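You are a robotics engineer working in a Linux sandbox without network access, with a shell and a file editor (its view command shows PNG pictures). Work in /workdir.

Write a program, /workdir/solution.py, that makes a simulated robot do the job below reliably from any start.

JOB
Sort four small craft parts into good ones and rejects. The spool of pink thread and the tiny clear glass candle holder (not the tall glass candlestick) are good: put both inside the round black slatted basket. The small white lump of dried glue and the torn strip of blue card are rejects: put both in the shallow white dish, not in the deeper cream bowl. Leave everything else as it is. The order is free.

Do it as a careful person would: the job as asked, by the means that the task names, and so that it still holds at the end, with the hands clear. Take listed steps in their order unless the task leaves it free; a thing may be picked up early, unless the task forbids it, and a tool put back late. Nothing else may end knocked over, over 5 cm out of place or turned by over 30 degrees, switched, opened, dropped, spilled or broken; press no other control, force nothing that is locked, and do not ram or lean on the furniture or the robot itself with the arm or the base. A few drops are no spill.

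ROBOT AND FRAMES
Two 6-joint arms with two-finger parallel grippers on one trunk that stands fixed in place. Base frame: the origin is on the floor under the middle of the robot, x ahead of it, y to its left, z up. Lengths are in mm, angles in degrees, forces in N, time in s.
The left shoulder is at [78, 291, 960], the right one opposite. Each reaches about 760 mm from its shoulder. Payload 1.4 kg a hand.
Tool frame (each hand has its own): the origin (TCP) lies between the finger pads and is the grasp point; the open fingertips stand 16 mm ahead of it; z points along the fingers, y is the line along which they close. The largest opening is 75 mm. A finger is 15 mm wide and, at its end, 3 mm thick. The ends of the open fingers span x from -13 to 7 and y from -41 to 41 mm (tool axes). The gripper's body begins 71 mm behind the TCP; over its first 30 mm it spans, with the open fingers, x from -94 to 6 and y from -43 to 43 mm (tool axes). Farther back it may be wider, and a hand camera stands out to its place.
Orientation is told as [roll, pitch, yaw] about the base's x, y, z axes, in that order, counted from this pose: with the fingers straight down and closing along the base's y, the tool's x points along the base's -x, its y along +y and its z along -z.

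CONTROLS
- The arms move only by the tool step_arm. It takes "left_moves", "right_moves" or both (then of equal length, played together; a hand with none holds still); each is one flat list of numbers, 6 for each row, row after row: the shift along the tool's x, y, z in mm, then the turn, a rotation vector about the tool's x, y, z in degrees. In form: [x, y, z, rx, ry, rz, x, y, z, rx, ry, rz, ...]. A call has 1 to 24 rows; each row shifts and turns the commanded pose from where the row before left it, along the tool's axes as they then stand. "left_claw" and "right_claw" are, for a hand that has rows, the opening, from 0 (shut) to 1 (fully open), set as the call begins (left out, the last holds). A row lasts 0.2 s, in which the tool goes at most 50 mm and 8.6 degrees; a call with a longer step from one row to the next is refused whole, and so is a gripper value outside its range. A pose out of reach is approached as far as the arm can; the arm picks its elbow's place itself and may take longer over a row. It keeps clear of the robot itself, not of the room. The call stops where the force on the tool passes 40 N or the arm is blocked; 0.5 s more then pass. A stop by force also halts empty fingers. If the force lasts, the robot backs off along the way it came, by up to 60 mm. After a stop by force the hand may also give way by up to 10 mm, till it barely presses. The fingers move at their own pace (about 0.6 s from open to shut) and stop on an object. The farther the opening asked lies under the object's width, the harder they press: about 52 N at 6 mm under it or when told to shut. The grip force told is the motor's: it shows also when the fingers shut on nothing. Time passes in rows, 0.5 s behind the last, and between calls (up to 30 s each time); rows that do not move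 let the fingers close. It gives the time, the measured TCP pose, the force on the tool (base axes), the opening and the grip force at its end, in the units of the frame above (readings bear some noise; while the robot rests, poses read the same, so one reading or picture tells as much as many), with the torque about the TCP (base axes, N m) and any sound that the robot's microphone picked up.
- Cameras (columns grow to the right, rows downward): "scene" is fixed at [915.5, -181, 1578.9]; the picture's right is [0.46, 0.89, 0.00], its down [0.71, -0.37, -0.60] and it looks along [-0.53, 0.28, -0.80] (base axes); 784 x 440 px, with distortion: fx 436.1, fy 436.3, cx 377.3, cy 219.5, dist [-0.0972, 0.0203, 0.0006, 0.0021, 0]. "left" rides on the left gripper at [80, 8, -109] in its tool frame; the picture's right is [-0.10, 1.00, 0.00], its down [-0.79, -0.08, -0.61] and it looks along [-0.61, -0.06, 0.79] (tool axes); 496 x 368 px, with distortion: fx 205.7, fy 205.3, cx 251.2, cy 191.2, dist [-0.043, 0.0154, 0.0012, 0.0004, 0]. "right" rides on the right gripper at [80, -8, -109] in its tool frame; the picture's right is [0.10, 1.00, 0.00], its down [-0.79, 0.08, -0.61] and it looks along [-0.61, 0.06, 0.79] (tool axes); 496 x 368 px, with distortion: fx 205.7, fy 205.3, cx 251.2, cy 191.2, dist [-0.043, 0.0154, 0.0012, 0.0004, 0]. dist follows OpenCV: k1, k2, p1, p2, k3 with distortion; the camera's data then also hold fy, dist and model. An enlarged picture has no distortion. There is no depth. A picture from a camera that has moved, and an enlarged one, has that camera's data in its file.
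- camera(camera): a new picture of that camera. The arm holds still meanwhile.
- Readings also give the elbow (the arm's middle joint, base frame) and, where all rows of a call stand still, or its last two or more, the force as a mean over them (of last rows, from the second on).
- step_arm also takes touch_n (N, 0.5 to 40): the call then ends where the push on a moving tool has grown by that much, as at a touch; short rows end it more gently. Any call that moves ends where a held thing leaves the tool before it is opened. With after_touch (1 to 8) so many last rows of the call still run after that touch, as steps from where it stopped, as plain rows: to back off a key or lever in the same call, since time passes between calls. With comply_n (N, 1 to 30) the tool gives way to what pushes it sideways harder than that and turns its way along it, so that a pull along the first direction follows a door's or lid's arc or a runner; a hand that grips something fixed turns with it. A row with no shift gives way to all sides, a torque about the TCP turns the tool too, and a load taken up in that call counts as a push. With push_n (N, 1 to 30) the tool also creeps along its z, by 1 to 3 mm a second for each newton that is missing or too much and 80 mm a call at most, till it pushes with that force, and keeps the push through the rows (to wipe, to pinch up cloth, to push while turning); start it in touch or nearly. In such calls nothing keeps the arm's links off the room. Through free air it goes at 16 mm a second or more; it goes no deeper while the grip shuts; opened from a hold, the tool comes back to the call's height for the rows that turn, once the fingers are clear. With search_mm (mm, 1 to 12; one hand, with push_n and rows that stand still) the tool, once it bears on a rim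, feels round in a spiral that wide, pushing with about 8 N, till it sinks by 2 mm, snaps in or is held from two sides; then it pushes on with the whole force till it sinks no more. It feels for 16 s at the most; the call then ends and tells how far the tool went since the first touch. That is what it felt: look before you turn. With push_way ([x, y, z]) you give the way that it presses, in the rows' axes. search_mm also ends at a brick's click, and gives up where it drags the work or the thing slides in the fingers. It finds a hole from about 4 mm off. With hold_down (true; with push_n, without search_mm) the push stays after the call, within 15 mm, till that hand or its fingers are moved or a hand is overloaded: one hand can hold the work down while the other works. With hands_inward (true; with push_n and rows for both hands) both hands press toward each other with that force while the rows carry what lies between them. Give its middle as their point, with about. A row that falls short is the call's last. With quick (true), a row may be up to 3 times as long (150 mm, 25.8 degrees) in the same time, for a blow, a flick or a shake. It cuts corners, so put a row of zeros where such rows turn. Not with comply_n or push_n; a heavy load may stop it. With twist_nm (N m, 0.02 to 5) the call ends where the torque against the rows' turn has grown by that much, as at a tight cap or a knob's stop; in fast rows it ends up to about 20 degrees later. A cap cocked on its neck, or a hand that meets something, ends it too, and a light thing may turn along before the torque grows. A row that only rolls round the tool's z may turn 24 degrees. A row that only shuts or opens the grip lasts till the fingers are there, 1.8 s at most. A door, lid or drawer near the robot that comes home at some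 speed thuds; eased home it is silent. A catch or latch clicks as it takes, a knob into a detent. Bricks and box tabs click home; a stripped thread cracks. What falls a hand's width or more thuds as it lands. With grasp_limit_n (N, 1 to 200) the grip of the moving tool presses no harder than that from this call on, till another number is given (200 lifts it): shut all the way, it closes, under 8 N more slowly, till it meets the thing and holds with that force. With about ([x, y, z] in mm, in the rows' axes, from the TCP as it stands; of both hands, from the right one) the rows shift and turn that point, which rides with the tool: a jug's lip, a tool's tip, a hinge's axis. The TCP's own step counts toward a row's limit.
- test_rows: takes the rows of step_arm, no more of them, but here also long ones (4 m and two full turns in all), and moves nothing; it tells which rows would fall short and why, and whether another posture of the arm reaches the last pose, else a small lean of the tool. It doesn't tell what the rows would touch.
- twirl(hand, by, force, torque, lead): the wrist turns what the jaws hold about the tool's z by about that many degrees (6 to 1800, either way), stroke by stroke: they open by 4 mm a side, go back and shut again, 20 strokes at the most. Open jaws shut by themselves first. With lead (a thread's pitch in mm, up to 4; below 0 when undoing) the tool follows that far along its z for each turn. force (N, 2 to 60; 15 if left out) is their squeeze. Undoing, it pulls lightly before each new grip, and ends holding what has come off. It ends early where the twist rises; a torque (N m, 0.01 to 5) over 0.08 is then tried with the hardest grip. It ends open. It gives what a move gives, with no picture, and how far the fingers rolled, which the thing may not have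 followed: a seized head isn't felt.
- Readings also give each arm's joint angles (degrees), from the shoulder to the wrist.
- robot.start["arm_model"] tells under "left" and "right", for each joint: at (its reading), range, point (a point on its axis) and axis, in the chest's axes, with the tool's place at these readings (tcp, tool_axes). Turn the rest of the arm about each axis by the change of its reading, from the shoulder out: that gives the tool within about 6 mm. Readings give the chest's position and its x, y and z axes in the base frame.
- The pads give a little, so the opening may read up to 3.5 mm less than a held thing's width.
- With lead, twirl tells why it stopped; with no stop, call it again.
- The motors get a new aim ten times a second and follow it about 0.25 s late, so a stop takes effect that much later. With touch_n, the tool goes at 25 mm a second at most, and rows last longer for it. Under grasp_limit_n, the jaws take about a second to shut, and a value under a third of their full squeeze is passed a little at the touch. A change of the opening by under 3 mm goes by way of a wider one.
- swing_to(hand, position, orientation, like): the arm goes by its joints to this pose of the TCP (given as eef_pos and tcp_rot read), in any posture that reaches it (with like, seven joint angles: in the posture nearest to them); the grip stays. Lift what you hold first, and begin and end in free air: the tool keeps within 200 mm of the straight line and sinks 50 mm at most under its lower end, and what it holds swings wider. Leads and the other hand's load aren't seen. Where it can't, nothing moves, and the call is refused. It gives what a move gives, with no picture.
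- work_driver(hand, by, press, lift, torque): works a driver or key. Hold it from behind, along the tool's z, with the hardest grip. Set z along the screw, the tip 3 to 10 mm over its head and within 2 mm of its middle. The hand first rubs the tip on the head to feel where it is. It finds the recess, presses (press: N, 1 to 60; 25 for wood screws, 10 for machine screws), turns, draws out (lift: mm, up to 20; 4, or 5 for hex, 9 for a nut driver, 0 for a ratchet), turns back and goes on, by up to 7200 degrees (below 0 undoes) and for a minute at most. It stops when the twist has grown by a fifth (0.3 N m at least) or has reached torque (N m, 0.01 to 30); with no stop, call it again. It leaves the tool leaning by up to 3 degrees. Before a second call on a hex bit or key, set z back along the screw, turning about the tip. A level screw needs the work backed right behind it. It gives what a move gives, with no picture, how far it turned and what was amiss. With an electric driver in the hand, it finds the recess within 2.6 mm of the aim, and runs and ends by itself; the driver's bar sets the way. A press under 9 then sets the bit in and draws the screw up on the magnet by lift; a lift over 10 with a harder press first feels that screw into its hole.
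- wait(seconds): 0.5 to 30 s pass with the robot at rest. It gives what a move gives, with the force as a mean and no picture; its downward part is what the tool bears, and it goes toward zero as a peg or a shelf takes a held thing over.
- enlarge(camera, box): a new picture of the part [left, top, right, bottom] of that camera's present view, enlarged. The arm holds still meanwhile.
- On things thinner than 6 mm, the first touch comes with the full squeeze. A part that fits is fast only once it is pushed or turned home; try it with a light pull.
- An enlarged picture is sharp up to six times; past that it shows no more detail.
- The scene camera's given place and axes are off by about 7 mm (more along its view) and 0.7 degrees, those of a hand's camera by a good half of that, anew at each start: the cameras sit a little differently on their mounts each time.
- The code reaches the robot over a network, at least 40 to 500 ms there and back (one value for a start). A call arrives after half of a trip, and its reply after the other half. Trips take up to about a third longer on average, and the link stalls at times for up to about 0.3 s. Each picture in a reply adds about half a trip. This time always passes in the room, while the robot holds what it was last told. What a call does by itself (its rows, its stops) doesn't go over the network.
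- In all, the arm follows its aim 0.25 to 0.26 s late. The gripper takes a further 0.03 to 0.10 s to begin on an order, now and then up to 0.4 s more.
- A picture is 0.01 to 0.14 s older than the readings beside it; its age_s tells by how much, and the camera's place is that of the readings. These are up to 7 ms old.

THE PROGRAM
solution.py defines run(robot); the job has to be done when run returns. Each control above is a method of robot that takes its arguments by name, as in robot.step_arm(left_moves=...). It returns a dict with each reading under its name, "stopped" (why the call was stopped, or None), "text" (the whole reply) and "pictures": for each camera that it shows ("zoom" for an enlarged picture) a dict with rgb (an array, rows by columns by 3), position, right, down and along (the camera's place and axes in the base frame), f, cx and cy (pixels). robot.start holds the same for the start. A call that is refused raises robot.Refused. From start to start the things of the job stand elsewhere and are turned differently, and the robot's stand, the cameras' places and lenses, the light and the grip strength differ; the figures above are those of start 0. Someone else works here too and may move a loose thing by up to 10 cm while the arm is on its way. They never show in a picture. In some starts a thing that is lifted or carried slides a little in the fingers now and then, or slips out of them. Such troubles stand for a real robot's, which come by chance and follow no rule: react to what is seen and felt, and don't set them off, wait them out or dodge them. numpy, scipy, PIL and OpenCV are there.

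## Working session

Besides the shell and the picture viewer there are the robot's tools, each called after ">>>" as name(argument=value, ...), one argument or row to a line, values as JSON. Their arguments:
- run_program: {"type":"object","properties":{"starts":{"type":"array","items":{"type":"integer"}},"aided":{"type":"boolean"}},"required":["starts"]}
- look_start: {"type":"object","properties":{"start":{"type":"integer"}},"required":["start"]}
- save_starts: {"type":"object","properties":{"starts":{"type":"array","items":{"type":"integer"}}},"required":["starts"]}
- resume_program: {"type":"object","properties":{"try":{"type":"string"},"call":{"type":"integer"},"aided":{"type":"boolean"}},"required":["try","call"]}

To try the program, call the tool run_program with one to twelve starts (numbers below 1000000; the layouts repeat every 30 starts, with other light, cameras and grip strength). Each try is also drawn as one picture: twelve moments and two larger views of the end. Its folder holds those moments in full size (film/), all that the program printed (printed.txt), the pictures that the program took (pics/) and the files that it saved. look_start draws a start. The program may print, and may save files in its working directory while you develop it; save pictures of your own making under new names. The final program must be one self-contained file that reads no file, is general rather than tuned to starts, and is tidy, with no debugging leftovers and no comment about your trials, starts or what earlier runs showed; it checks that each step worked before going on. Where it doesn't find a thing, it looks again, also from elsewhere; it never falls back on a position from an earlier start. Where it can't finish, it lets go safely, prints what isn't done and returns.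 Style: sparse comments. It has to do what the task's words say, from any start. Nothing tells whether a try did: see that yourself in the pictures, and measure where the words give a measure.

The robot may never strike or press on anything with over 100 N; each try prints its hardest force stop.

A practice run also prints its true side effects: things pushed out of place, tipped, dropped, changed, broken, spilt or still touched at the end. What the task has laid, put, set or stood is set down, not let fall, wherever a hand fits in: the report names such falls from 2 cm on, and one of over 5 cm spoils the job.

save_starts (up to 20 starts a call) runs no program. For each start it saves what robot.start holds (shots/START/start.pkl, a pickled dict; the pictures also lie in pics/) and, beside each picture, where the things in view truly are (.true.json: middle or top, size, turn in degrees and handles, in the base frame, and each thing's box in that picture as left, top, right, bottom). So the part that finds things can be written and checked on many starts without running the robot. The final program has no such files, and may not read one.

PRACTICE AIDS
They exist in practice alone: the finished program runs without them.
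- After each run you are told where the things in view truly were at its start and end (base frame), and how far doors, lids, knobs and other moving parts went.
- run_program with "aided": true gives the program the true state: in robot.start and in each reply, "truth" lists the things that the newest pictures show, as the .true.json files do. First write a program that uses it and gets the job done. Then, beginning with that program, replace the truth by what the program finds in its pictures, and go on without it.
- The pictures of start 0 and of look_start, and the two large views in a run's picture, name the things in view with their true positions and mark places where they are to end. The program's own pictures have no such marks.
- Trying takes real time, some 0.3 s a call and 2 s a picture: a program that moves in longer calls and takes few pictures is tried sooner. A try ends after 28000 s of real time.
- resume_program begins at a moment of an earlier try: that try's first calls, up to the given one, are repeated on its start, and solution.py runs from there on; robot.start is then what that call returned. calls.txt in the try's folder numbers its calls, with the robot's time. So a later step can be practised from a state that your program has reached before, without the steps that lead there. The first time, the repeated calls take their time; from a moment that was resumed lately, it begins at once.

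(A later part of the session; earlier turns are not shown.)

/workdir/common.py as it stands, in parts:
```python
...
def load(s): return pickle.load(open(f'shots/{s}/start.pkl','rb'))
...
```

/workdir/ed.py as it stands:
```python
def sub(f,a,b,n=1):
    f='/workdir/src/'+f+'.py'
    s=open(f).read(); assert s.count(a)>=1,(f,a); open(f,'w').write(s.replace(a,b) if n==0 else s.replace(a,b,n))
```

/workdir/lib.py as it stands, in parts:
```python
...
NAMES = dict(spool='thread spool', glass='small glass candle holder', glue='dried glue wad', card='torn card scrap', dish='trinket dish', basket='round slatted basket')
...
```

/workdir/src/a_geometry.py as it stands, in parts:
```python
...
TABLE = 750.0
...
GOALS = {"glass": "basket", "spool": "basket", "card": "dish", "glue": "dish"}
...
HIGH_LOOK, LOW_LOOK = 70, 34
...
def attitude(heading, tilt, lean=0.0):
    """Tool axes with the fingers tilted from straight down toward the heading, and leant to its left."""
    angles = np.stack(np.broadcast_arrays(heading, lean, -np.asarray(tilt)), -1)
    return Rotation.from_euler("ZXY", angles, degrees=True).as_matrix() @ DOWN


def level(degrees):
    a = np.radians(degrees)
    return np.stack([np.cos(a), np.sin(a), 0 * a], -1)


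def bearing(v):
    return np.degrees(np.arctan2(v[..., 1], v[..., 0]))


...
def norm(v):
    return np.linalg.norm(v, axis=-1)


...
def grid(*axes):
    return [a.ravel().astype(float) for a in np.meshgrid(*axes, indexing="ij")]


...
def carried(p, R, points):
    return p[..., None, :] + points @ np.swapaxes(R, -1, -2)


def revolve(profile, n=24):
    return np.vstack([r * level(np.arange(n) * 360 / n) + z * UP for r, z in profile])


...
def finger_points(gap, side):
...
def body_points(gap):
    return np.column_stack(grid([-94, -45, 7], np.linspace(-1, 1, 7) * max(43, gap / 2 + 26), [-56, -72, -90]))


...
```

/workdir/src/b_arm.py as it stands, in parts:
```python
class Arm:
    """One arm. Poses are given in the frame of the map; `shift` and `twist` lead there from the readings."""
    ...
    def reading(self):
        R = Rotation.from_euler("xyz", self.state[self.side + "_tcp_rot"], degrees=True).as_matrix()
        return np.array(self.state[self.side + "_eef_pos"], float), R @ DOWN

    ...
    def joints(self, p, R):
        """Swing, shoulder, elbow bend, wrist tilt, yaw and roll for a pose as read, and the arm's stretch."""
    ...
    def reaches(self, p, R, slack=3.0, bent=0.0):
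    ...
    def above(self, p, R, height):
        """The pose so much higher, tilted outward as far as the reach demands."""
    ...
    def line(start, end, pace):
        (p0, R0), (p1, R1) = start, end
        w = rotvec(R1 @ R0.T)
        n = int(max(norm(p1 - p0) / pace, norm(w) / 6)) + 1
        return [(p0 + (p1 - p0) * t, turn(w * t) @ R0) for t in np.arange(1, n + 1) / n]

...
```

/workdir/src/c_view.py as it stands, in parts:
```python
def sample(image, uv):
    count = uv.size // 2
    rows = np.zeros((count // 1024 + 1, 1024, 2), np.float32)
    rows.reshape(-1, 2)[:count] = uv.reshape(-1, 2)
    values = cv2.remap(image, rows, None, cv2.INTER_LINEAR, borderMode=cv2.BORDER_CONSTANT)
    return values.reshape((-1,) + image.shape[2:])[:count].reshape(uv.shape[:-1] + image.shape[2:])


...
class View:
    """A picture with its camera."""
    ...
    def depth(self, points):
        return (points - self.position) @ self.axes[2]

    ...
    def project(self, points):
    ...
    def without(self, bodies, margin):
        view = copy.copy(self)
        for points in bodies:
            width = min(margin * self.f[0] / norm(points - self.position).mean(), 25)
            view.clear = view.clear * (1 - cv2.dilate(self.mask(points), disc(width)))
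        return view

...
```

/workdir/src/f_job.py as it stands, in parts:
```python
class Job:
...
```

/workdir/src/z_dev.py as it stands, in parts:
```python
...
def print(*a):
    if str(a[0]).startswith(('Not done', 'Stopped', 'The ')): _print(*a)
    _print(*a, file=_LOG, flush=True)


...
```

```bash
cd /workdir && cat src/d_find.py src/d_parts.py src/e_plan.py; cat r_glue.py; cat build.py
```

```text
def peaks(spots, score, count, apart):
    """The best spots that lie at least so far apart."""
    chosen = []
    score = score.copy()
    while len(chosen) < count and len(score) and score.max() > 0:
        chosen.append(score.argmax())
        score[norm(spots - spots[chosen[-1]]) < apart] = 0
    return chosen


def find_container(view, kind, spots):
    """The container among these spots of the table whose outline and colour fit best, or None."""
    radius, height = WALLS[kind][1]
    ring = level(np.arange(0, 360, 7.5))
    spots = view.overlooks(spots)
    if not len(spots):
        return None
    relief = blur(view.relief(kind, np.median(norm(spots - view.position))), 1.0)
    inner, outer = (view.project(spots[:, None] + r * ring + height * UP) for r in (radius - 5, radius + 6))
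    fall = np.clip(sample(relief, inner) - sample(relief, outer), -0.2, 0.3)
    score = (fall * (sample(view.clear, inner) * sample(view.clear, outer) > 0.99)).mean(1)
    found = []
    for i in peaks(spots, score - 0.07, 4, 40):
        thing = Thing(kind, spots[i])
        _, _, slides, match = fit_containers(view, thing.at, [thing], [0.01] * 6 + [5, 5])
        thing.at += slides[0]
        thing.score = match[0] + 2 * score[i]
        if match[0] < 0.7:
            continue
        if kind == "dish":
            inside = view.project(thing.at + revolve([(45, 15), (25, 5)]))
            colours = sample(view.rgb, inside)[sample(view.clear, inside) > 0.99]
            red, _, blue = (np.median(colours, axis=0) if len(colours) else np.zeros(3)) + 10.0
            thing.score += np.log(blue / 200) + 2 * min(np.log(blue / red), -0.15)
        if thing.score > 0.3:
            found.append(thing)
    return max(found, key=lambda thing: thing.score, default=None)


def channels(patch):
    return np.log(blur(patch.rgb.astype(np.float32), 0.8) + 8).transpose(2, 0, 1)


def glitter(image, usable):
    """Fine detail that runs in all directions, as the facets of glass show it."""
    detail = blur(np.abs(image - blur(image, 2.5)), 1.2)
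    grain = np.percentile(detail[usable], 30) if usable.any() else 1.0
    detail = ramp(detail, 1.5 * grain + 0.003, 3 * grain + 0.04) * usable
    angle = 2 * np.arctan2(*np.gradient(image))
    cos, sin, total = (blur(np.float32(detail * v), 3.5 * SCALE) for v in (np.cos(angle), np.sin(angle), 1))
    return detail * ramp(np.hypot(cos, sin) / (total + 0.01), 0.85, 0.55)


def cues(patch):
    """For each sign of a part, how strongly each pixel shows it."""
    red, green, blue = channels(patch)
    seen = patch.clear > 0
    grey = np.where(seen, patch.rgb[..., 1], np.median(patch.rgb[..., 1][seen])).astype(np.uint8)
    light = green - np.log(cv2.medianBlur(grey, 85) + np.float32(8))
    foreign = (np.hypot(red - green - 0.22, blue - green + 0.14) > 0.21) | (light > 0.5) | (light < -0.9)
    solid = cv2.morphologyEx(np.uint8(foreign | ~seen), cv2.MORPH_OPEN, disc(2.5 * SCALE))
    bare = (cv2.dilate(solid, disc(3 * SCALE)) == 0) & seen
    signs = {
        "pink": ramp(red + blue - 2 * green, 0.3, 0.5) * ramp(red - green, 0.3, 0.45) * ramp(red - green, 1.1, 0.9),
        "blue": ramp(blue - red, -0.15, 0.1) * ramp(red, 5.4, 5.1),
        "pale": ramp(light, 0.1, 0.5) * ramp(red - green, 0.42, 0.3) * ramp(blue - green, 0.1, 0),
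        "thin": ramp(cv2.morphologyEx(green, cv2.MORPH_TOPHAT, disc(4)), 0.03, 0.2),
        "busy": np.where(bare, glitter(green, bare), 0.3),
    }
    signs = {name: np.float32(np.where(seen, image, 0.3)) for name, image in signs.items()}
    return signs | {"vivid": np.float32(ramp(red - green, 0.45, 0.55) * seen)}


def around(mask, near, far):
    distance = cv2.distanceTransform(1 - mask, cv2.DIST_L2, 3) / SCALE
    return np.uint8((distance > near) & (distance < far))


def pattern(patch, part):
    """What a part shows in a patch, as terms of weight, sign and mask."""
    def mask(*bodies):
        return patch.mask(*map(part.points, bodies))

    def contrast(weight, sign, inside, near=0.5, far=6):
        return [(weight, sign, inside), (-weight, sign, around(inside, near, far))]

    if part.kind == "card":
        return contrast(1, "blue", mask(part.shape), far=9)
    if part.kind == "spool":
        thread, *ends = (lay(body) if part.lying else body for body in SPOOL)
        end = mask(min(ends, key=lambda body: norm(part.points(body).mean(0) - patch.position)))
        return contrast(0.8, "pink", mask(thread) & ~end, far=9) + [(0.25, "pale", end)]
    if part.kind == "glue":
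        lobes = [lobe[:3] + lobe[3] * BALL for lobe in LOBES]
        if part.lying:
            whole = mask(*(lobe @ OVERTURNED + 12 * UP for lobe in lobes))
            terms = contrast(0.93, "pale", whole)
        else:
            strings = mask(*(np.vstack([a + 0.6 * BALL, b + 0.6 * BALL]) for a, b in STRINGS))
            whole = strings | mask(*lobes)
            terms = contrast(0.7, "pale", whole) + contrast(0.7, "thin", strings, 0.7, 3)
        return terms + [(-1.2, "vivid", around(whole, 0, 7))]
    whole = mask(revolve([(14.5, 0), (17.5, 27)]))
    rim, foot = (mask(revolve([(r, z)])) - mask(revolve([(r - 4.5, z)])) for r, z in ((17.5, 26), (14.5, 2)))
    return [(0.6, "busy", whole), (0.7, "busy", rim | foot), (-1.3, "busy", around(whole, 1, 8)), (-0.6, "pale", whole)]


def fit_part(view, guess, turns, lying=False):
    """The part's best place within about 15 mm of the guess, scored by how well it matches there."""
    middle = guess.at + guess.shape[:, 2].mean() * UP
    patch = view.patch(middle, 130 if guess.kind == "card" else 110)
    best = Thing(guess.kind, guess.at, score=0)
    if patch.clear.mean() < 0.2:
        return best
    signs, trim = cues(patch), int(15 * SCALE)

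    def mean(image, mask):
        mask = np.float32(mask[trim:-trim, trim:-trim])
        return cv2.matchTemplate(image, mask, cv2.TM_CCORR) / max(mask.sum(), 150)

    for yaw in turns:
        part = Thing(guess.kind, guess.at, yaw, lying, guess.at[2] - TABLE)
        score = sum(weight * mean(signs[sign], mask) for weight, sign, mask in pattern(patch, part))
        _, part.score, _, where = cv2.minMaxLoc(score)
        part.at = part.at + patch.ground(patch.centre + where - trim, middle[2]) - middle
        best = part if part.score > best.score else best
    return best


def match_part(view, guess, handled=False):
    """The part near the guess, in the turn and posture that match best."""
    turns = np.arange(0, 360, 5) if guess.kind == "glue" else np.arange(0, 180, 10)
    part = fit_part(view, guess, turns if guess.kind in LOW_PARTS else [0])
    if guess.kind == "spool" or guess.kind == "glue" and handled:
        lying = fit_part(view, guess, turns, lying=True)
        part = lying if lying.score > part.score + 0.03 else part
    fine = np.arange(-4, 5, 2) if guess.kind in LOW_PARTS or part.lying else np.zeros(1)
    return fit_part(view, part, part.yaw + fine, part.lying)


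def find_parts(view, kind, spots, handled=False):
    """Every likely sighting of that part at these spots of the table."""
    spots = view.overlooks(spots)
    spots = spots[sample(view.clear, view.project(spots + 12 * UP)) > 0.99]
    if len(spots) < 20:
        return []
    plan = view.patch((spots.min(0) + spots.max(0)) / 2 + 12 * UP, np.ptp(spots, axis=0).max() + 60, along=-UP)
    shown = cv2.resize(cues(plan)[SIGNS[kind]], None, fx=0.25, fy=0.25, interpolation=cv2.INTER_AREA)
    score = sample(blur(shown, 2 * SCALE) - 0.7 * blur(shown, 6 * SCALE), plan.project(spots + 12 * UP) / 4)
    return [match_part(view, Thing(kind, spots[i]), handled) for i in peaks(spots, score - 0.17, 5, 35)]


def find_inside(view, kind, container):
    """The part as it lies in the container that is its goal, or None."""
    (foot, floor), (rim, top), _ = WALLS[container.kind]
    patch = view.patch(container.at + 15 * UP, 170)
    inside = patch.mask(container.points(revolve([(rim - 7, top)]))) * np.uint8(patch.clear)
    bottom = inside & patch.mask(container.points(revolve([(foot - 2, floor), (foot - 2, floor + 6)])))
    if bottom.sum() < 500:
        return None
    signs, (red, green, blue) = cues(patch), channels(patch)
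    red, warm = blur(red, 0.8), blur(red - blue, 0.8)

    def beside(other):
        return 1 - cv2.dilate(cv2.morphologyEx(np.uint8(other), cv2.MORPH_OPEN, disc(2 * SCALE)), disc(4 * SCALE))

    spool = np.uint8((signs["pink"] > 0.5) | (red > np.median(red[bottom > 0]) + 1.2))
    if kind == "glass":
        sparkle = cv2.morphologyEx(red, cv2.MORPH_TOPHAT, disc(5 * SCALE))
        shown = (sparkle + warm - np.median(warm[bottom > 0])) * bottom * beside(spool)
    elif kind == "spool":
        shown = cv2.erode(spool, disc(3.5 * SCALE)) * inside
    elif kind == "glue":
        shown = glitter(green, inside * beside(signs["blue"] > 0.5) > 0)
    else:
        shown = signs["blue"] * cv2.dilate(inside, disc(5 * SCALE))
    shown = cv2.morphologyEx(np.uint8(shown > 0.5), cv2.MORPH_CLOSE, disc(3 * SCALE))
    window = disc((SHAPES[kind][:, 0].max() + 3) * SCALE)
    _, area, _, where = cv2.minMaxLoc(blur(cv2.filter2D(shown / SCALE ** 2, -1, window), SCALE))
    if area < LEAST_AREA[kind]:
        return None
    part = Thing(kind, patch.ground(np.array(where), TABLE + floor + SHAPES[kind][:, 2].mean()), floor=floor)
    if kind in ("card", "spool"):
        part = match_part(view, part)
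    return part if container.holds(part) else None


def cheapest(cost, penalty):
    """The candidate with the least sum of both; the dear penalty is worked out only as far as needed."""
    best, least = None, np.inf
    order = np.argsort(cost)
    for start in range(0, len(order), 200):
        batch = order[start:start + 200]
        if cost[batch[0]] >= least:
            break
        total = cost[batch] + penalty(batch)
        if total.min() < least:
            best, least = batch[total.argmin()], total.min()
    return best


def crowding(p, R, gap, obstacles, wanted):
    """Penalty for a hand that comes down to these poses with less room than wanted."""
    points = carried(p, R, hand_points(gap))
    room = np.min([clearance(points + lift * UP, obstacles) for lift in (0, 25)], axis=0)
    room = np.minimum(room, points[:, hand_points(gap)[:, 2] < -50, 2].min(1) - TABLE - 12)
    return np.where(room < 0.3 * wanted, np.inf, 25 * np.maximum(1 - room / wanted, 0) ** 2)


def plan_grasp(arm, part, obstacles, goal, failed, last):
    """Pose and opening with which to take the part, leaning as far as the reach to its goal calls for.

    It shuns the attitudes that have failed, and keeps to the last pose where it can.
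    """
    outward = bearing(part.at - arm.base)
    distance = norm((goal.at - arm.base)[:2])
    far, shallow = ramp(distance, 590, 680), ramp(distance, 650, 690) * (len(failed) < 3)
    gaps = OPENING[part.kind] - np.array([0, 10])
    height, ahead = (np.interp(shallow, [0, 1], v) for v in GRIP_AT["glue" if part.lying else part.kind])
    if goal.kind == "dish" or part.lying:
        freedom = 50 if part.kind == "glue" else 30
        off_middle = [0, 14] if part.kind == "card" else [0]
        skew, flip, tilt, lean, gap, short = grid(np.linspace(-1, 1, 11), [0, 180], np.arange(0, 51, 5),
                                                  np.arange(-30, 31, 5), gaps, off_middle)
        heading = part.yaw + flip + freedom * skew
        place = part.at - short[:, None] * level(part.yaw + flip)
        cost = 4 * np.abs(skew) + 11 * skew ** 2 + 0.3 * short
        cost += 0.9 * np.abs(lean) + 0.15 * np.abs(tilt - 12 - 13 * far)
    else:
        swing, tilt, lean, gap, extra = grid(np.arange(-100, 101, 10), np.arange(0, 61, 5), np.arange(-20, 21, 10),
                                             gaps, [0, 5])
        heading, place, ahead = outward + swing, part.at, ahead + extra[:, None]
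        cost = 0.6 * np.abs(lean) + 0.25 * np.abs(tilt - 22 - 23 * far) + 2 * extra
    cost += 0.04 * np.abs(wrap(heading - outward)) + 0.4 * (gaps[0] - gap)
    R = attitude(heading, tilt, lean)
    if last is not None:
        cost += np.clip(norm(rotvec(R @ last[1].T)) - 3, 0, 10)
    cost += sum(5 * (norm(rotvec(R @ other.T)) < 14) for other in failed)
    p = place + height * UP - ahead * R[..., 2]
    x_up, y_up, z_up = R[:, 2].T
    lowest = p[:, 2] + 16 * z_up + np.minimum(7 * x_up, -5 * x_up) - (gap / 2 + 3) * np.abs(y_up)
    p[:, 2] += np.maximum(part.at[2] + 1 - lowest, 0)
    cost[~arm.reaches(p, R, slack=1)] = np.inf
    cost += 8 * ~arm.reaches(p, R, slack=5)

    def penalty(i):
        wide, slim = (crowding(p[i], R[i], g, obstacles, 11) for g in gaps)
        aligned = carried(part.at, turn(heading[i, None] * UP), part.shape)  # as the closing fingers turn it
        return np.where(gap[i] == gaps[0], wide, slim) + 2 * np.maximum(6 - clearance(aligned, obstacles), 0)

    best = cheapest(cost, penalty)
    return None if best is None else (p[best], R[best], gap[best])


def plan_release(arm, held, upright, gap, goal, obstacles, blocked, earlier=None):
    """The pose that sets the held points down in the container as low and as upright as the reach allows.

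    It shuns the blocked spots. Also gives the search's parameters; handed in as `earlier`, they are only refined.
    """
    outward = bearing(goal.at - arm.base)
    facing = bearing(upright[:, 1]) - 90
    rng = np.random.default_rng(0)
    middle, scales = ([-10, 0, 0, 5, 10], (1.0, 0.4, 0.15)) if earlier is None else (earlier, (0.12,))
    sorted_parts = [thing for thing in obstacles if thing is not goal and goal.holds(thing)]
    others = [thing for thing in obstacles if thing not in sorted_parts]
    fingers = np.vstack([finger_points(gap, -1), finger_points(gap, 1)])
    aside = 0 if sorted_parts else 12
    off_wall, apart = (9, 14) if goal.kind == "basket" else (6, 6)
    resting = goal.surface(goal.at) + (held @ upright[2]).mean() - (held @ upright[2]).min()
    plan = None
    for scale in scales:
        x = middle + scale * rng.normal(size=(6000, 5)) * [22, 22, 45, 14, 16]
        x[0], x[:, 4] = middle, np.maximum(x[:, 4], 0)
        out, left, swing, tilt, lift = x.T
        R = turn(tilt[:, None] * level(outward - 90)) @ turn((outward + swing - facing)[:, None] * UP) @ upright
        spot = goal.at + out[:, None] * level(outward) + left[:, None] * level(outward + 90)
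        p = spot - (R @ held.mean(0))
        points = carried(p, R, held)
        rise = (goal.surface(points) - points[..., 2]).max(1) + lift
        p, points = p + rise[:, None] * UP, points + rise[:, None, None] * UP
        fall = points[..., 2].mean(1) - resting
        sideways = np.abs(((spot - goal.at) * R[..., 1]).sum(1))
        cost = fall + 2 * np.maximum(fall - 35, 0) + 0.25 * np.abs(tilt) + 0.04 * np.abs(swing)
        cost += 0.8 * np.maximum(aside - sideways, 0) + 0.05 * np.hypot(out, left)
        cost += 0.4 * np.maximum(2 * aside - np.hypot(out, left), 0) * (goal.kind == "basket")
        cost += sum(0.7 * np.maximum(25 - norm((spot - other)[:, :2]), 0) for other in blocked)
        rim = WALLS[goal.kind][1][0] - norm((points - goal.at)[..., :2]).max(1)
        cost += 0.2 * np.maximum(14 - rim, 0) ** 2
        cost[~arm.reaches(p, R, slack=2) | (rim < 7)] = np.inf

        def penalty(i):
            inside = np.concatenate([points[i], carried(p[i], R[i], fingers)], axis=1)
            beside = np.clip(1 - clearance(inside, sorted_parts) / apart, 0, 2)
            return crowding(p[i], R[i], gap, others, off_wall) + 1.3 * apart * beside ** 2

        best = cheapest(cost, penalty)
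        if best is not None:
            middle, plan = x[best], (p[best], R[best], x[best])
    return plan


def route(arm, goal, body, obstacles, pace):
    """A path to the pose that keeps the given points of the hand over everything on the way."""
    path = [arm.commanded()] + arm.arc(arm.commanded(), goal, pace)
    points = carried(np.array([p for p, _ in path]), np.array([R for _, R in path]), body)
    lifts = np.maximum(TABLE + 60 - points[..., 2].min(1), 0)
    for _ in range(15):
        lifts += 8 * (clearance(points + lifts[:, None, None] * UP, obstacles) < 28)
    steps = np.arange(len(path))
    lifts = (lifts - 0.5 * pace * np.maximum(np.abs(steps[:, None] - steps) - 1, 0)).max(1)
    return [arm.above(p, R, lift) for (p, R), lift in zip(path, lifts)] + [goal]


_run2 = run
def run(robot):
    robot.start.setdefault('arm_model', {'right': {'point': [[60.0, -300.0, -40.9]]}, 'left': {'point': [[60.0, 300.0, -40.9]]}})
    def seed(r, job, robot):
        job.handled = set(GOALS); job.sorted = set(DONE); job.released = set(DONE)
    hook(Job, '__init__', None, seed)
    _run2(robot)
DONE = ['glass', 'spool']
import sys,glob
files=sorted(glob.glob('/workdir/src/*.py'))
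if 'final' in sys.argv: files=[f for f in files if 'z_dev' not in f]
s=''.join(open(f).read() for f in files)
s+=''.join(open(f).read() for f in sys.argv[1:] if f.endswith('.py'))
open('/workdir/solution.py','w').write(s);compile(s,'s','exec');print(len(s.splitlines()),'lines')
```

```bash
cd /workdir && cat src/z_dev.py; cat lib.py; cat brief.py; cat t_miss.py; ls runs | tail -15; ls shots | wc -l
```

```text
import pickle, traceback, time as _time
np.set_printoptions(precision=1, suppress=True, linewidth=220, legacy='1.25')
NAMES = dict(spool='thread spool', glass='small glass candle holder', glue='dried glue wad', card='torn card scrap', dish='trinket dish', basket='round slatted basket')
TRUTH, VIEWS, JOB = {}, [], []
_print = print


def print(*a):
    if str(a[0]).startswith(('Not done', 'Stopped', 'The ')): _print(*a)
    _print(*a, file=_LOG, flush=True)


class Spy:
    def __init__(s, robot):
        s.r, s.start, s.Refused, s.n = robot, robot.start, robot.Refused, 0
        s.take(robot.start)

    def take(s, reply):
        for t in reply.get('truth', []):
            old = TRUTH.get(t['name'])
            held = JOB and JOB[0].load is not None and t['name'] == NAMES.get(JOB[0].kind)
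            if old and 'centre' in t and norm(np.array(t['centre']) - old['centre']) > 4 and not held:
                print('  MOVED', t['name'], old['centre'], t['centre'], 'call', s.n)
            elif old and t['name'] in (NAMES['dish'], NAMES['basket'], 'ring light') and (t['centre'] != old['centre'] or t['tilt'] > 1):
                print('  NUDGE', t['name'], np.array(t['centre']) - old['centre'], 'yaw', t['yaw'] - old['yaw'], 'tilt', t['tilt'], 'call', s.n)
            TRUTH[t['name']] = t
        if reply.get('stopped'):
            print('  STOP call', s.n, reply['stopped'])
        if 'out of reach' in reply.get('text', ''):
            print('  SHORT call', s.n, [l for l in reply['text'].splitlines() if 'out of reach' in l][0][60:300], reply.get('right_joint angles'))
        return reply

    def __getattr__(s, name):
        def call(**kw):
            s.n += 1
            return s.take(getattr(s.r, name)(**kw))
        return call


def offset():
    job = JOB[0]
    d = [(job.things[k].at - TRUTH[NAMES[k]]['centre']) * [1, 1, 0] for k in WALLS if k in job.things and NAMES[k] in TRUTH]
    return np.zeros(3) if not d else min(d, key=norm) if norm(d[0] - d[-1]) > 12 else np.mean(d, 0)


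def show(part):
    if part is None: return 'none'
    t = TRUTH.get(NAMES[part.kind]); s = '%s %.2f at %s yaw %d%s' % (part.kind, part.score, part.at[:2].round(), part.yaw, ' lying' * part.lying)
    if t:
        s += ' err %s' % (part.at - t['centre'] - offset())[:2]
        if part.kind in ('card', 'glue'): s += ' eyaw %d' % wrap(part.yaw - t['yaw'] - 110 * (part.kind == 'glue'), 180)
    return s


def state(tag):
    job = JOB[0]; a = job.arm; q, Q = a.pose(); st = a.state; t = TRUTH.get(NAMES.get(job.kind))
    tips = carried(q, Q, np.vstack([finger_points(a.gap, 1), finger_points(a.gap, -1)]))[:, 2].min() - TABLE
    print('  %-7s #%d' % (tag, job.robot.n), 'tips %.1f' % tips, 'cmd', a.commanded()[0] - q, 'F', np.array(st['right_wrist_force']), 'gap', a.gap, st['right_grip_force'],
          *(('obj(tool)', (t['centre'] + offset() - q) @ Q, 'z', t['centre'][2], 'tilt', t['tilt']) if t else ()))


def keep(tag, view, kind):
    job = JOB[0]
    if any(v['view']['rgb'] is view.rgb for v in VIEWS[-3:]): return
    d = dict(view.__dict__); d['clear'] = np.uint8(d['clear'])
    VIEWS.append(dict(view=d, tag=tag, truth=copy.deepcopy(TRUTH), offset=offset(), args=(kind,), kind=job.kind, held=job.load is not None, sorted=set(job.sorted),
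                      things={k: (t.at.copy(), t.yaw, t.lying, t.score) for k, t in job.things.items()}, call=job.robot.n, pose=job.arm.pose(), gap=job.arm.gap))


def hook(owner, name, before=None, after=None):
    get, put = (owner.get, owner.__setitem__) if isinstance(owner, dict) else (lambda n: getattr(owner, n), lambda n, v: setattr(owner, n, v))
    f = get(name)
    def g(*a, **k):
        if before: before(*a, **k)
        r = f(*a, **k)
        if after: after(r, *a, **k)
        return r
    put(name, g)


def _pick(job, kind):
    job.kind = kind; print('PICK', kind, job.arm.state['time'], show(job.things[kind]))
def _plan(r, arm, part, *a):
    if r is None: print('! no grasp plan', show(part))
    else:
        q = arm.joints(*r[:2])[0]; print('  plan tilt %d yaw %d roll %d gap %d r %d' % (q[3], q[4], q[5], r[2], norm((part.at - arm.base)[:2])), 'skew %d' % wrap(bearing(r[1][:, 1]) - 90 - part.yaw, 180))
def _spot(r, job, kind):
    print('  spot' if r else '! lost', show(job.things.get(kind)), '(close %s)' % LAST[0])
LAST = ['']
def _match(r, view, guess, *a):
    if view.f[0] > 300 and view.position[2] < 1200: LAST[0] = '%.2f' % r.score; keep('close', view, guess.kind)
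def _look(r, job):
    keep('hand', r[0], None); print('  look #%d' % job.robot.n, r[1], 'twist', job.arm.twist, 'shift', job.arm.shift - offset(), 'mounts', len(job.mounts))
def _sight(r, job, view, kind, spots):
    keep('sight', view, kind)
    for p in r: print('  sight', show(p))
def _inside(r, view, kind, c):
    keep('inside', view, kind); print('  inside' if r else '! not inside', kind, show(r))
def _follow(r, job, view, *a, **k):
    if r and not k and job.robot.n > 1: print('! follow #%d' % job.robot.n, 'scene' if view.position[2] > 1200 else 'hand', [show(job.things[k]) for k in WALLS if k in job.things])

G = globals()
hook(Job, 'pick', _pick, lambda r, *a: state('picked' if r else '! failed'))
hook(G, 'plan_grasp', None, _plan)
hook(G, 'plan_release', None, lambda r, arm, held, up, gap, goal, *a: print('  fall %d' % (carried(r[0], r[1], held)[:, 2].mean() - goal.surface(goal.at) - (held @ up[2]).mean() + (held @ up[2]).min()), r[2]) if r else print('! no release plan'))
hook(G, 'match_part', None, _match)
hook(G, 'find_inside', None, _inside)
hook(Job, 'spot', None, _spot)
hook(Job, 'look', None, _look)
hook(Job, 'sight', None, _sight)
hook(Job, 'follow', None, _follow)
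hook(Job, 'survey', lambda job, kinds: print('SURVEY', list(kinds)))
hook(Job, 'look_over', lambda job, t: print('OVER', t))
hook(Job, 'peer', None, lambda r, job, kind: print('! peer', kind, r))
hook(Job, 'put_back', lambda job: state('! putback'))
hook(Job, 'lower', None, lambda r, *a: state('lowered' if r else '! notlowered'))
hook(Arm, 'grip', lambda a, gap, *r, **k: gap == 0 and state('down'), lambda r, a, gap, *x, **k: gap == 0 and state('shut'))
hook(Arm, 'squeeze', None, lambda r, a, *g: r and state('! eased'))
hook(Arm, 'land', None, lambda r, a: (setattr(a, 'n0', getattr(a, 'n0', 0) + 1), state('landed')))
hook(Arm, 'steer', None, lambda r, a, p, R, **k: JOB[0].load is not None and print('    steer #%d' % a.robot.n, 'miss', a.pose()[0] - p, 'z %.0f' % (p[2] - TABLE), 'cmd', a.commanded()[0] - a.pose()[0], 'F', np.array(a.state['right_wrist_force']), 'room %.1f' % clearance(carried(*a.pose(), hand_points(a.gap)), [JOB[0].things[GOALS[JOB[0].kind]]])))
hook(Arm, 'descend', None, lambda r, a, p, R, h, *x: r or state('! heldup %s' % (h,)))
hook(Job, '__init__', None, lambda r, job, robot: (JOB.append(job), setattr(job, 'kind', None)))
_run = run


def run(robot):
    global _LOG
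    _LOG = open('dev.txt', 'w')
    try:
        _run(Spy(robot))
    except Exception:
        traceback.print_exc(file=__import__('sys').stdout); print(traceback.format_exc())
    pickle.dump(VIEWS, open('views.pkl', 'wb'))
    print('end cpu %d' % _time.process_time())
import glob,pickle,sys,time
exec(''.join(open(f).read() for f in sorted(glob.glob('/workdir/src/*.py')) if 'z_dev' not in f))
np.set_printoptions(precision=1, suppress=True, linewidth=220, legacy='1.25')
NAMES = dict(spool='thread spool', glass='small glass candle holder', glue='dried glue wad', card='torn card scrap', dish='trinket dish', basket='round slatted basket')
def views(r):
    V=pickle.load(open(f'/workdir/runs/{r}/views.pkl','rb'))
    for v in V:
        w=View.__new__(View); w.__dict__.update(v['view']); w.clear=np.float32(w.clear); v['view']=w
    return V
import os
def allruns(*pre): return [r for r in sorted(os.listdir('/workdir/runs')) if os.path.exists(f'/workdir/runs/{r}/views.pkl') and r[:3] not in('010','014','015') and (not pre or r[:3] in pre)]
import sys,re,glob,os
runs=[]
for a in sys.argv[1:]: runs+=sorted(glob.glob(f'/workdir/runs/{a}*'),key=lambda s:int(s.split('start')[-1]))
for r in runs:
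    out=[]
    for l in open(f'{r}/dev.txt'):
        l=l.strip()
        if l.startswith('PICK'): out.append('\n   '+l.split()[1].upper())
        elif l.startswith('SURVEY') and out: out.append('survey')
        elif l.startswith('OVER') and out: out.append('over')
        elif 'MOVED' in l:
            n=[float(x) for x in re.findall(r'-?\d+\.\d+',l)];w=l.split('[')[0].split()
            out.append('mv:%s(%d,%d,%d)#%s'%({'holder':'glass','scrap':'card'}.get(w[-1],w[-1]),n[3]-n[0],n[4]-n[1],n[5]-n[2],l.split()[-1]))
        elif 'NUDGE' in l: out.append('nudge#'+l.split()[-1])
        elif l.startswith('landed'): out.append('L'+l.split()[3])
        elif 'STOP' in l: out.append('STOP#'+l.split()[2]+('left' if 'left the' in l else l[14:90]))
        elif 'SHORT' in l: out.append('SHORT#'+l.split()[2])
        elif l.startswith('fall'): out.append('f'+l.split()[1])
        elif l.startswith('spot'): out.append('s'+l.split()[2]+('' if 'err' not in l else '(%d,%d)'%tuple(float(x) for x in l.split('err [')[1].split(']')[0].split())))
        elif l.startswith('picked'): out.append('g'+l.split('gap ')[1].split()[0])
        elif l.startswith('! notl'): out.append('!notlowered')
        elif l.startswith(('! held','! fail','! putb','! eased')): out.append('!'+l.split()[1]+'#'+l.split('#')[1].split()[0]+' gap'+l.split('gap ')[1].split()[0])
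        elif l.startswith(('!','Traceback','Not done','Stopped')): out.append(l[:150])
    print(os.path.basename(r),' '.join(out))
from lib import *
r,kind=sys.argv[1:3];tiles=[]
for v in views(r):
    w=v['view'];t=v['truth'].get(NAMES[kind])
    if not t or v['call']>int(sys.argv[3]) : continue
    c=t['centre']+v['offset'];uv=w.project(c)
    if w.depth(c)<20 or (uv<10).any() or (uv>w.size-10).any() or sample(w.clear,uv[None])[0]<1: continue
    p=match_part(w,Thing(kind,c));P=w.patch(c,110);S=cues(P)
    terms=[round(float(wt*(S[s]*m).sum()/max(m.sum(),150)),2) for wt,s,m in pattern(P,p)]
    print(v['call'],v['tag'],'px/mm %.1f'%(w.f[0]/w.depth(c)),'score %.2f'%p.score,(p.at-c)[:2],terms)
    tiles.append(np.vstack([P.rgb]+[np.uint8(255*np.dstack([S[k]]*3)) for k in (SIGNS[kind],'thin','vivid')]))
cv2.imwrite('o.png',np.hstack(tiles[:9])[...,::-1])
031_start302
032_start324
033_start302
034_start420
034_start421
034_start422
034_start423
034_start424
034_start425
034_start426
034_start427
034_start428
034_start429
034_start442
034_start443
80
```

```bash
cd /workdir && cat > t_cover.py <<'EOF'
from lib import *
import json
class R: pass
st=pickle.load(open(sorted(glob.glob('shots/*/start.pkl'))[0],'rb'))
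rob=R(); rob.start=st
job=Job(rob); arm=job.arm
print(arm.base)
P=[]
for d in sorted(glob.glob('shots/*')):
    f=glob.glob(d+'/**/*scene*.true.json',recursive=True)
    if not f: continue
    T=json.load(open(f[0])); T=T if isinstance(T,list) else T.get('things',T)
    s=pickle.load(open(d+'/start.pkl','rb')); r=R(); r.start=s; b=Arm(r,'right').base
    for t in T:
        for k,n in NAMES.items():
            if t['name']==n:
                c=np.array(t.get('centre')); P.append((k,norm((c-b)[:2]),bearing(c-b),*c[:2]))
for k in NAMES:
    a=np.array([p[1:] for p in P if p[0]==k]); print(k,len(a),a.min(0),a.max(0))
pickle.dump(P,open('P.pkl','wb'))
EOF
python3 t_cover.py; grep -n "OVER\|look #\|SURVEY\|sight\|PICK" runs/034_start421/dev.txt | tail -40
```

```text
[  60.2 -300.   960. ]
spool 80 [ 408.     8.2  371.  -233. ] [695.4  45.1 682.   55. ]
glass 80 [ 400.6   17.   359.  -120. ] [666.3  47.7 651.  115. ]
glue 80 [ 361.1   26.2  274.  -118. ] [581.3  61.7 505.  155. ]
card 80 [ 355.    17.1  347.  -165. ] [596.7  47.3 595.   36. ]
dish 80 [522.3  31.8 395.   12. ] [694.6  50.1 632.  185. ]
basket 80 [ 582.3    8.7  617.  -202. ] [765.7  26.8 803.    2. ]
43:  look #51 ['basket', 'dish'] twist [ 1.   3.2 -2. ] shift [ -0.3  -5.2 -10.1] mounts 2
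46:  look #55 ['basket', 'dish'] twist [ 0.7  3.4 -1.3] shift [-1.3 -6.  -7.7] mounts 2
53:  look #63 ['basket'] twist [ 0.2  3.9 -1.4] shift [ -1.3  -6.6 -13.3] mounts 2
65:PICK card 140.2 card 0.87 at [ 471. -148.] yaw 170 err [1.6 4. ] eyaw -2
67:  look #84 ['basket', 'dish'] twist [-0.8  2.9 -2.6] shift [ 0.5 -7.2 -5.2] mounts 2
70:  look #88 ['dish'] twist [-0.9  3.1 -2.5] shift [ 0.9 -6.1 -3.1] mounts 2
78:  look #98 ['basket', 'dish'] twist [-1.6  3.1 -2.9] shift [ -0.3 -11.5  -8. ] mounts 2
90:SURVEY ['glue']
91:OVER [381.  158.5 750. ]
92:  look #121 ['basket', 'dish'] twist [-3.6  1.9 -2.9] shift [  4.8 -12.9  -7. ] mounts 3
93:OVER [518.5  21.  750. ]
94:  look #123 ['basket', 'dish'] twist [-2.5  2.7 -2.7] shift [ 1.4 -8.1 -5.8] mounts 4
95:OVER [ 600.7 -155.3  750. ]
96:  look #125 ['basket', 'dish'] twist [-0.8  3.2 -2.2] shift [-0.  -3.5 -4.4] mounts 5
97:OVER [ 744.5 -154.7  750. ]
98:  look #127 ['basket', 'dish'] twist [-0.8  4.9 -1.3] shift [ -3.1  -0.7 -10.1] mounts 6
99:OVER [657.4  44.8 750. ]
100:  look #129 ['basket', 'dish'] twist [-1.5  3.5 -1.8] shift [ -1.3  -8.7 -10.3] mounts 7
104:SURVEY ['glue']
105:OVER [381.  158.5 750. ]
106:  look #143 ['basket', 'dish'] twist [-3.8  1.7 -2.9] shift [  4.3 -12.6  -8.3] mounts 8
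107:OVER [518.5  21.  750. ]
108:  look #145 ['basket', 'dish'] twist [-2.6  2.6 -2.8] shift [ 1.2 -8.2 -6.9] mounts 9
109:OVER [ 600.7 -155.3  750. ]
110:  look #147 ['basket', 'dish'] twist [-0.8  3.1 -2.1] shift [ 0.1 -3.7 -4.6] mounts 10
111:OVER [ 744.5 -154.7  750. ]
112:  look #149 ['basket', 'dish'] twist [-0.4  4.  -1.3] shift [-2.  -0.6 -7.6] mounts 11
113:OVER [657.4  44.8 750. ]
114:  look #151 ['basket', 'dish'] twist [-1.5  3.6 -1.8] shift [ -1.7  -9.1 -10.1] mounts 12
118:SURVEY ['glue']
119:OVER [381.  158.5 750. ]
120:  look #165 ['basket', 'dish'] twist [-3.8  1.7 -2.7] shift [  4.1 -13.1  -7.9] mounts 13
121:OVER [518.5  21.  750. ]
122:  look #167 ['basket', 'dish'] twist [-2.5  2.5 -2.6] shift [ 1.5 -8.8 -6.5] mounts 14
123:OVER [ 600.7 -155.3  750. ]
124:  look #169 ['basket', 'dish'] twist [-0.8  3.2 -1.8] shift [ 0.7 -4.2 -4.2] mounts 15
125:OVER [ 744.5 -154.7  750. ]
126:  look #171 ['basket', 'dish'] twist [-0.8  5.  -0.9] shift [ -2.7  -0.9 -10.4] mounts 16
127:OVER [657.4  44.8 750. ]
128:  look #173 ['basket', 'dish'] twist [-1.5  3.5 -1.6] shift [ -1.3  -9.  -10.2] mounts 17
```

```bash
cd /workdir && cat > t_cover2.py <<'EOF'
from lib import *
class R: pass
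st=pickle.load(open(sorted(glob.glob('shots/*/start.pkl'))[0],'rb'))
rob=R(); rob.start=st
job=Job(rob); arm=job.arm
P=pickle.load(open('P.pkl','rb'))
pic=st['pictures']['right']; v0=View(pic); p0,R0=arm.reading()
def station(radius,heading,tilt=20,back=100,high=170):
    target=[*arm.base[:2], TABLE] + radius * level(heading)
    p,R=arm.above(target-back*level(heading),attitude(heading,tilt),high)
    v=copy.copy(v0); Q=R@R0.T
    v.position=p+Q@(v0.position-p0); v.axes=v0.axes@Q.T
    v=v.without([carried(p,R,b) for b in (finger_points(75,-1),finger_points(75,1),body_points(75))],3)
    return v,p,R
def seen(v,spots):
    ok=(norm(spots - v.position) < 2 * (v.position[2] - TABLE)) & (v.depth(spots) > 40)
    for d in revolve([(22,5)],6):
        ok&=sample(v.clear,v.project(spots+d))>0.99
    return ok
S=eval(sys.argv[1])
x,y=grid(np.arange(150,900,4),np.arange(-400,500,4)); spots=np.column_stack([x,y,0*x+TABLE])
cnt=np.zeros(len(spots))
for s in S:
    v,p,R=station(*s); ok=seen(v,spots); cnt+=ok
    print(s,p,'cam',v.position,'reach',arm.reaches(p,R),arm.joints(p,R)[0],ok.sum()*16/100)
img=np.uint8(np.clip(cnt*70,0,255)).reshape(len(np.arange(150,900,4)),-1); img=cv2.resize(img,None,fx=4,fy=4,interpolation=0); img=np.dstack([img]*3)
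for k,r,b,X,Y in P:
    if k in GOALS: cv2.circle(img,(int(Y+400),int(X-150)),3,(0,0,255),-1)
for r in (330,780): cv2.circle(img,(100,-90),r,(0,255,0),1)
for a in (0,70): cv2.line(img,(100,-90),(int(100+900*np.sin(np.radians(a))),int(-90+900*np.cos(np.radians(a)))),(0,255,0),1)
cv2.imwrite('o.png',img[::-1,::-1])
EOF
python3 t_cover2.py "[(560, 55), (560, 35), (560, 15), (700, 12), (690, 30)]"
```

```text
(560, 55) [324.   76.8 920. ] cam [265.7 -20.4 994.3] reach True [55.  34.  60.1 20.  -0.  -0. ] 1435.2
(560, 35) [437.  -36.2 920. ] cam [ 349.  -107.5  994.3] reach True [35.  34.  60.1 20.  -0.   0. ] 1530.56
(560, 15) [ 504.5 -180.9  920. ] cam [ 397.4 -217.9  994.3] reach True [15.  34.  60.1 20.  -0.  -0. ] 1436.48
(700, 12) [ 647.1 -175.3  920. ] cam [ 522.1 -210.   959.1] reach True [12.  57.7 23.6 36.5  0.   0. ] 936.0
(690, 30) [571.2  -5.  920. ] cam [463.9 -76.1 962.5] reach True [30.  55.7 26.6 35.   0.  -0. ] 1021.6
```

View /workdir/o.png

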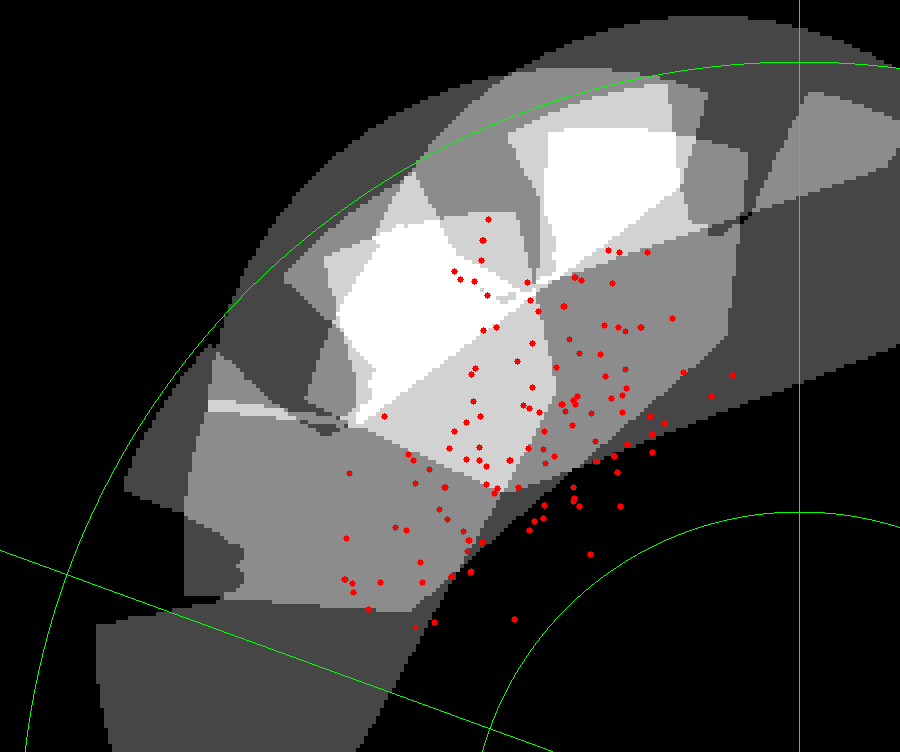

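```bash
cd /workdir && python3 t_cover2.py "[(420, 15), (420, 38), (420, 61), (560, 55), (560, 35), (560, 15), (700, 12), (690, 30)]"; cp o.png o1.png;  python3 t_cover2.py "[(420, 15), (420, 38), (420, 61)]"
```

```text
(420, 15) [ 369.3 -217.2  920. ] cam [ 262.2 -254.1  994.3] reach True [ 15.    3.2 101.2  20.   -0.   -0. ] 1350.08
(420, 38) [ 312.4 -103.   920. ] cam [ 228.2 -178.9  994.3] reach True [ 38.    3.2 101.2  20.    0.   -0. ] 1532.16
(420, 61) [215.3 -20.1 920. ] cam [ 167.5 -122.9  994.3] reach True [ 61.    3.2 101.2  20.   -0.   -0. ] 1073.6
(560, 55) [324.   76.8 920. ] cam [265.7 -20.4 994.3] reach True [55.  34.  60.1 20.  -0.  -0. ] 1435.2
(560, 35) [437.  -36.2 920. ] cam [ 349.  -107.5  994.3] reach True [35.  34.  60.1 20.  -0.   0. ] 1530.56
(560, 15) [ 504.5 -180.9  920. ] cam [ 397.4 -217.9  994.3] reach True [15.  34.  60.1 20.  -0.  -0. ] 1436.48
(700, 12) [ 647.1 -175.3  920. ] cam [ 522.1 -210.   959.1] reach True [12.  57.7 23.6 36.5  0.   0. ] 936.0
(690, 30) [571.2  -5.  920. ] cam [463.9 -76.1 962.5] reach True [30.  55.7 26.6 35.   0.  -0. ] 1021.6
(420, 15) [ 369.3 -217.2  920. ] cam [ 262.2 -254.1  994.3] reach True [ 15.    3.2 101.2  20.   -0.   -0. ] 1350.08
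(420, 38) [ 312.4 -103.   920. ] cam [ 228.2 -178.9  994.3] reach True [ 38.    3.2 101.2  20.    0.   -0. ] 1532.16
(420, 61) [215.3 -20.1 920. ] cam [ 167.5 -122.9  994.3] reach True [ 61.    3.2 101.2  20.   -0.   -0. ] 1073.6
```

View /workdir/o1.png

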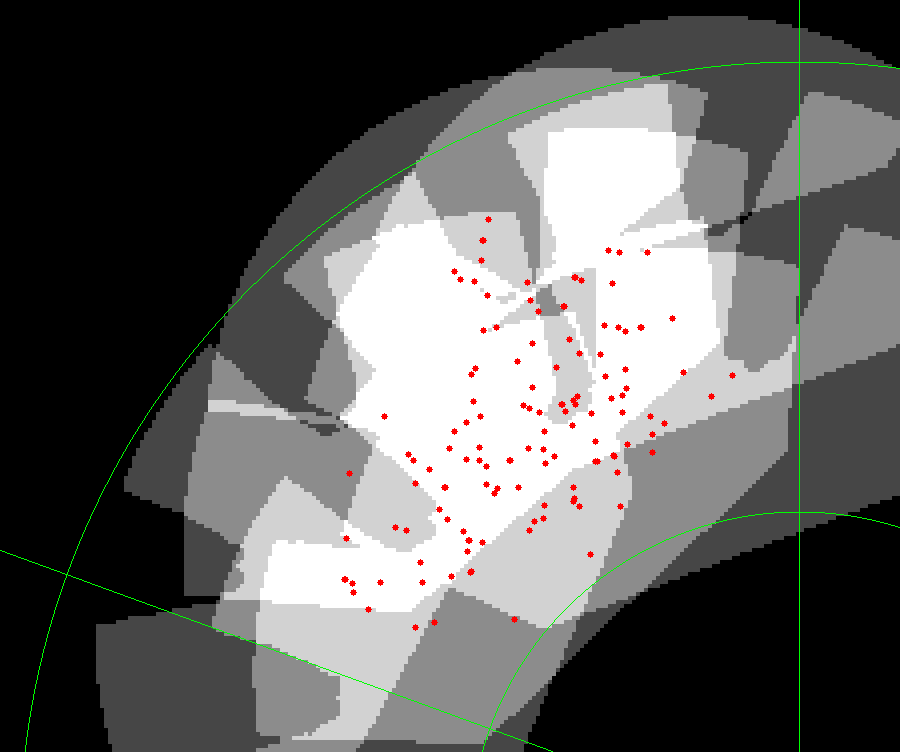

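View /workdir/start0/pics/000_scene.png

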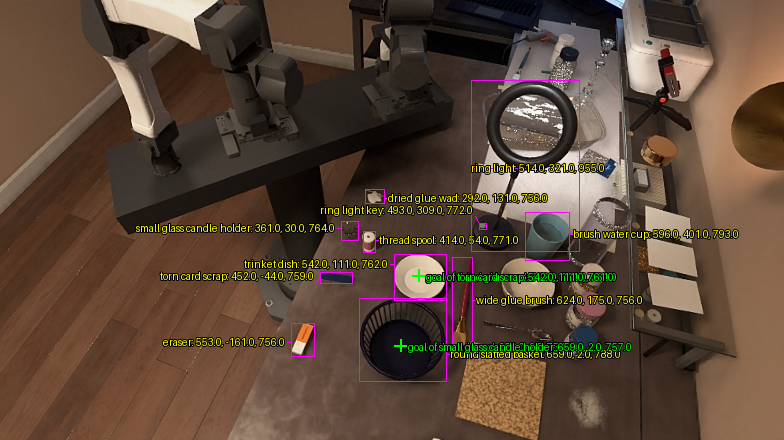

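```bash
cd /workdir && python3 - <<'EOF'
from ed import sub
sub('f_job', """        for radius, heading in ((560, 55), (560, 35), (560, 15), (700, 12), (690, 30)):
""", """        for radius, heading in STATIONS:
""")
sub('a_geometry', """HIGH_LOOK, LOW_LOOK = 70, 34
CARD_FOOT = 15.5
""", """HIGH_LOOK, LOW_LOOK = 70, 34
CARD_FOOT = 15.5

# Places for the hand camera to search, as radius and bearing from the arm's base.
STATIONS = ((560, 35), (560, 15), (420, 15), (420, 37), (420, 59), (560, 55), (690, 30), (700, 12))
""")
EOF
python3 build.py
```

```text
1373 lines
```

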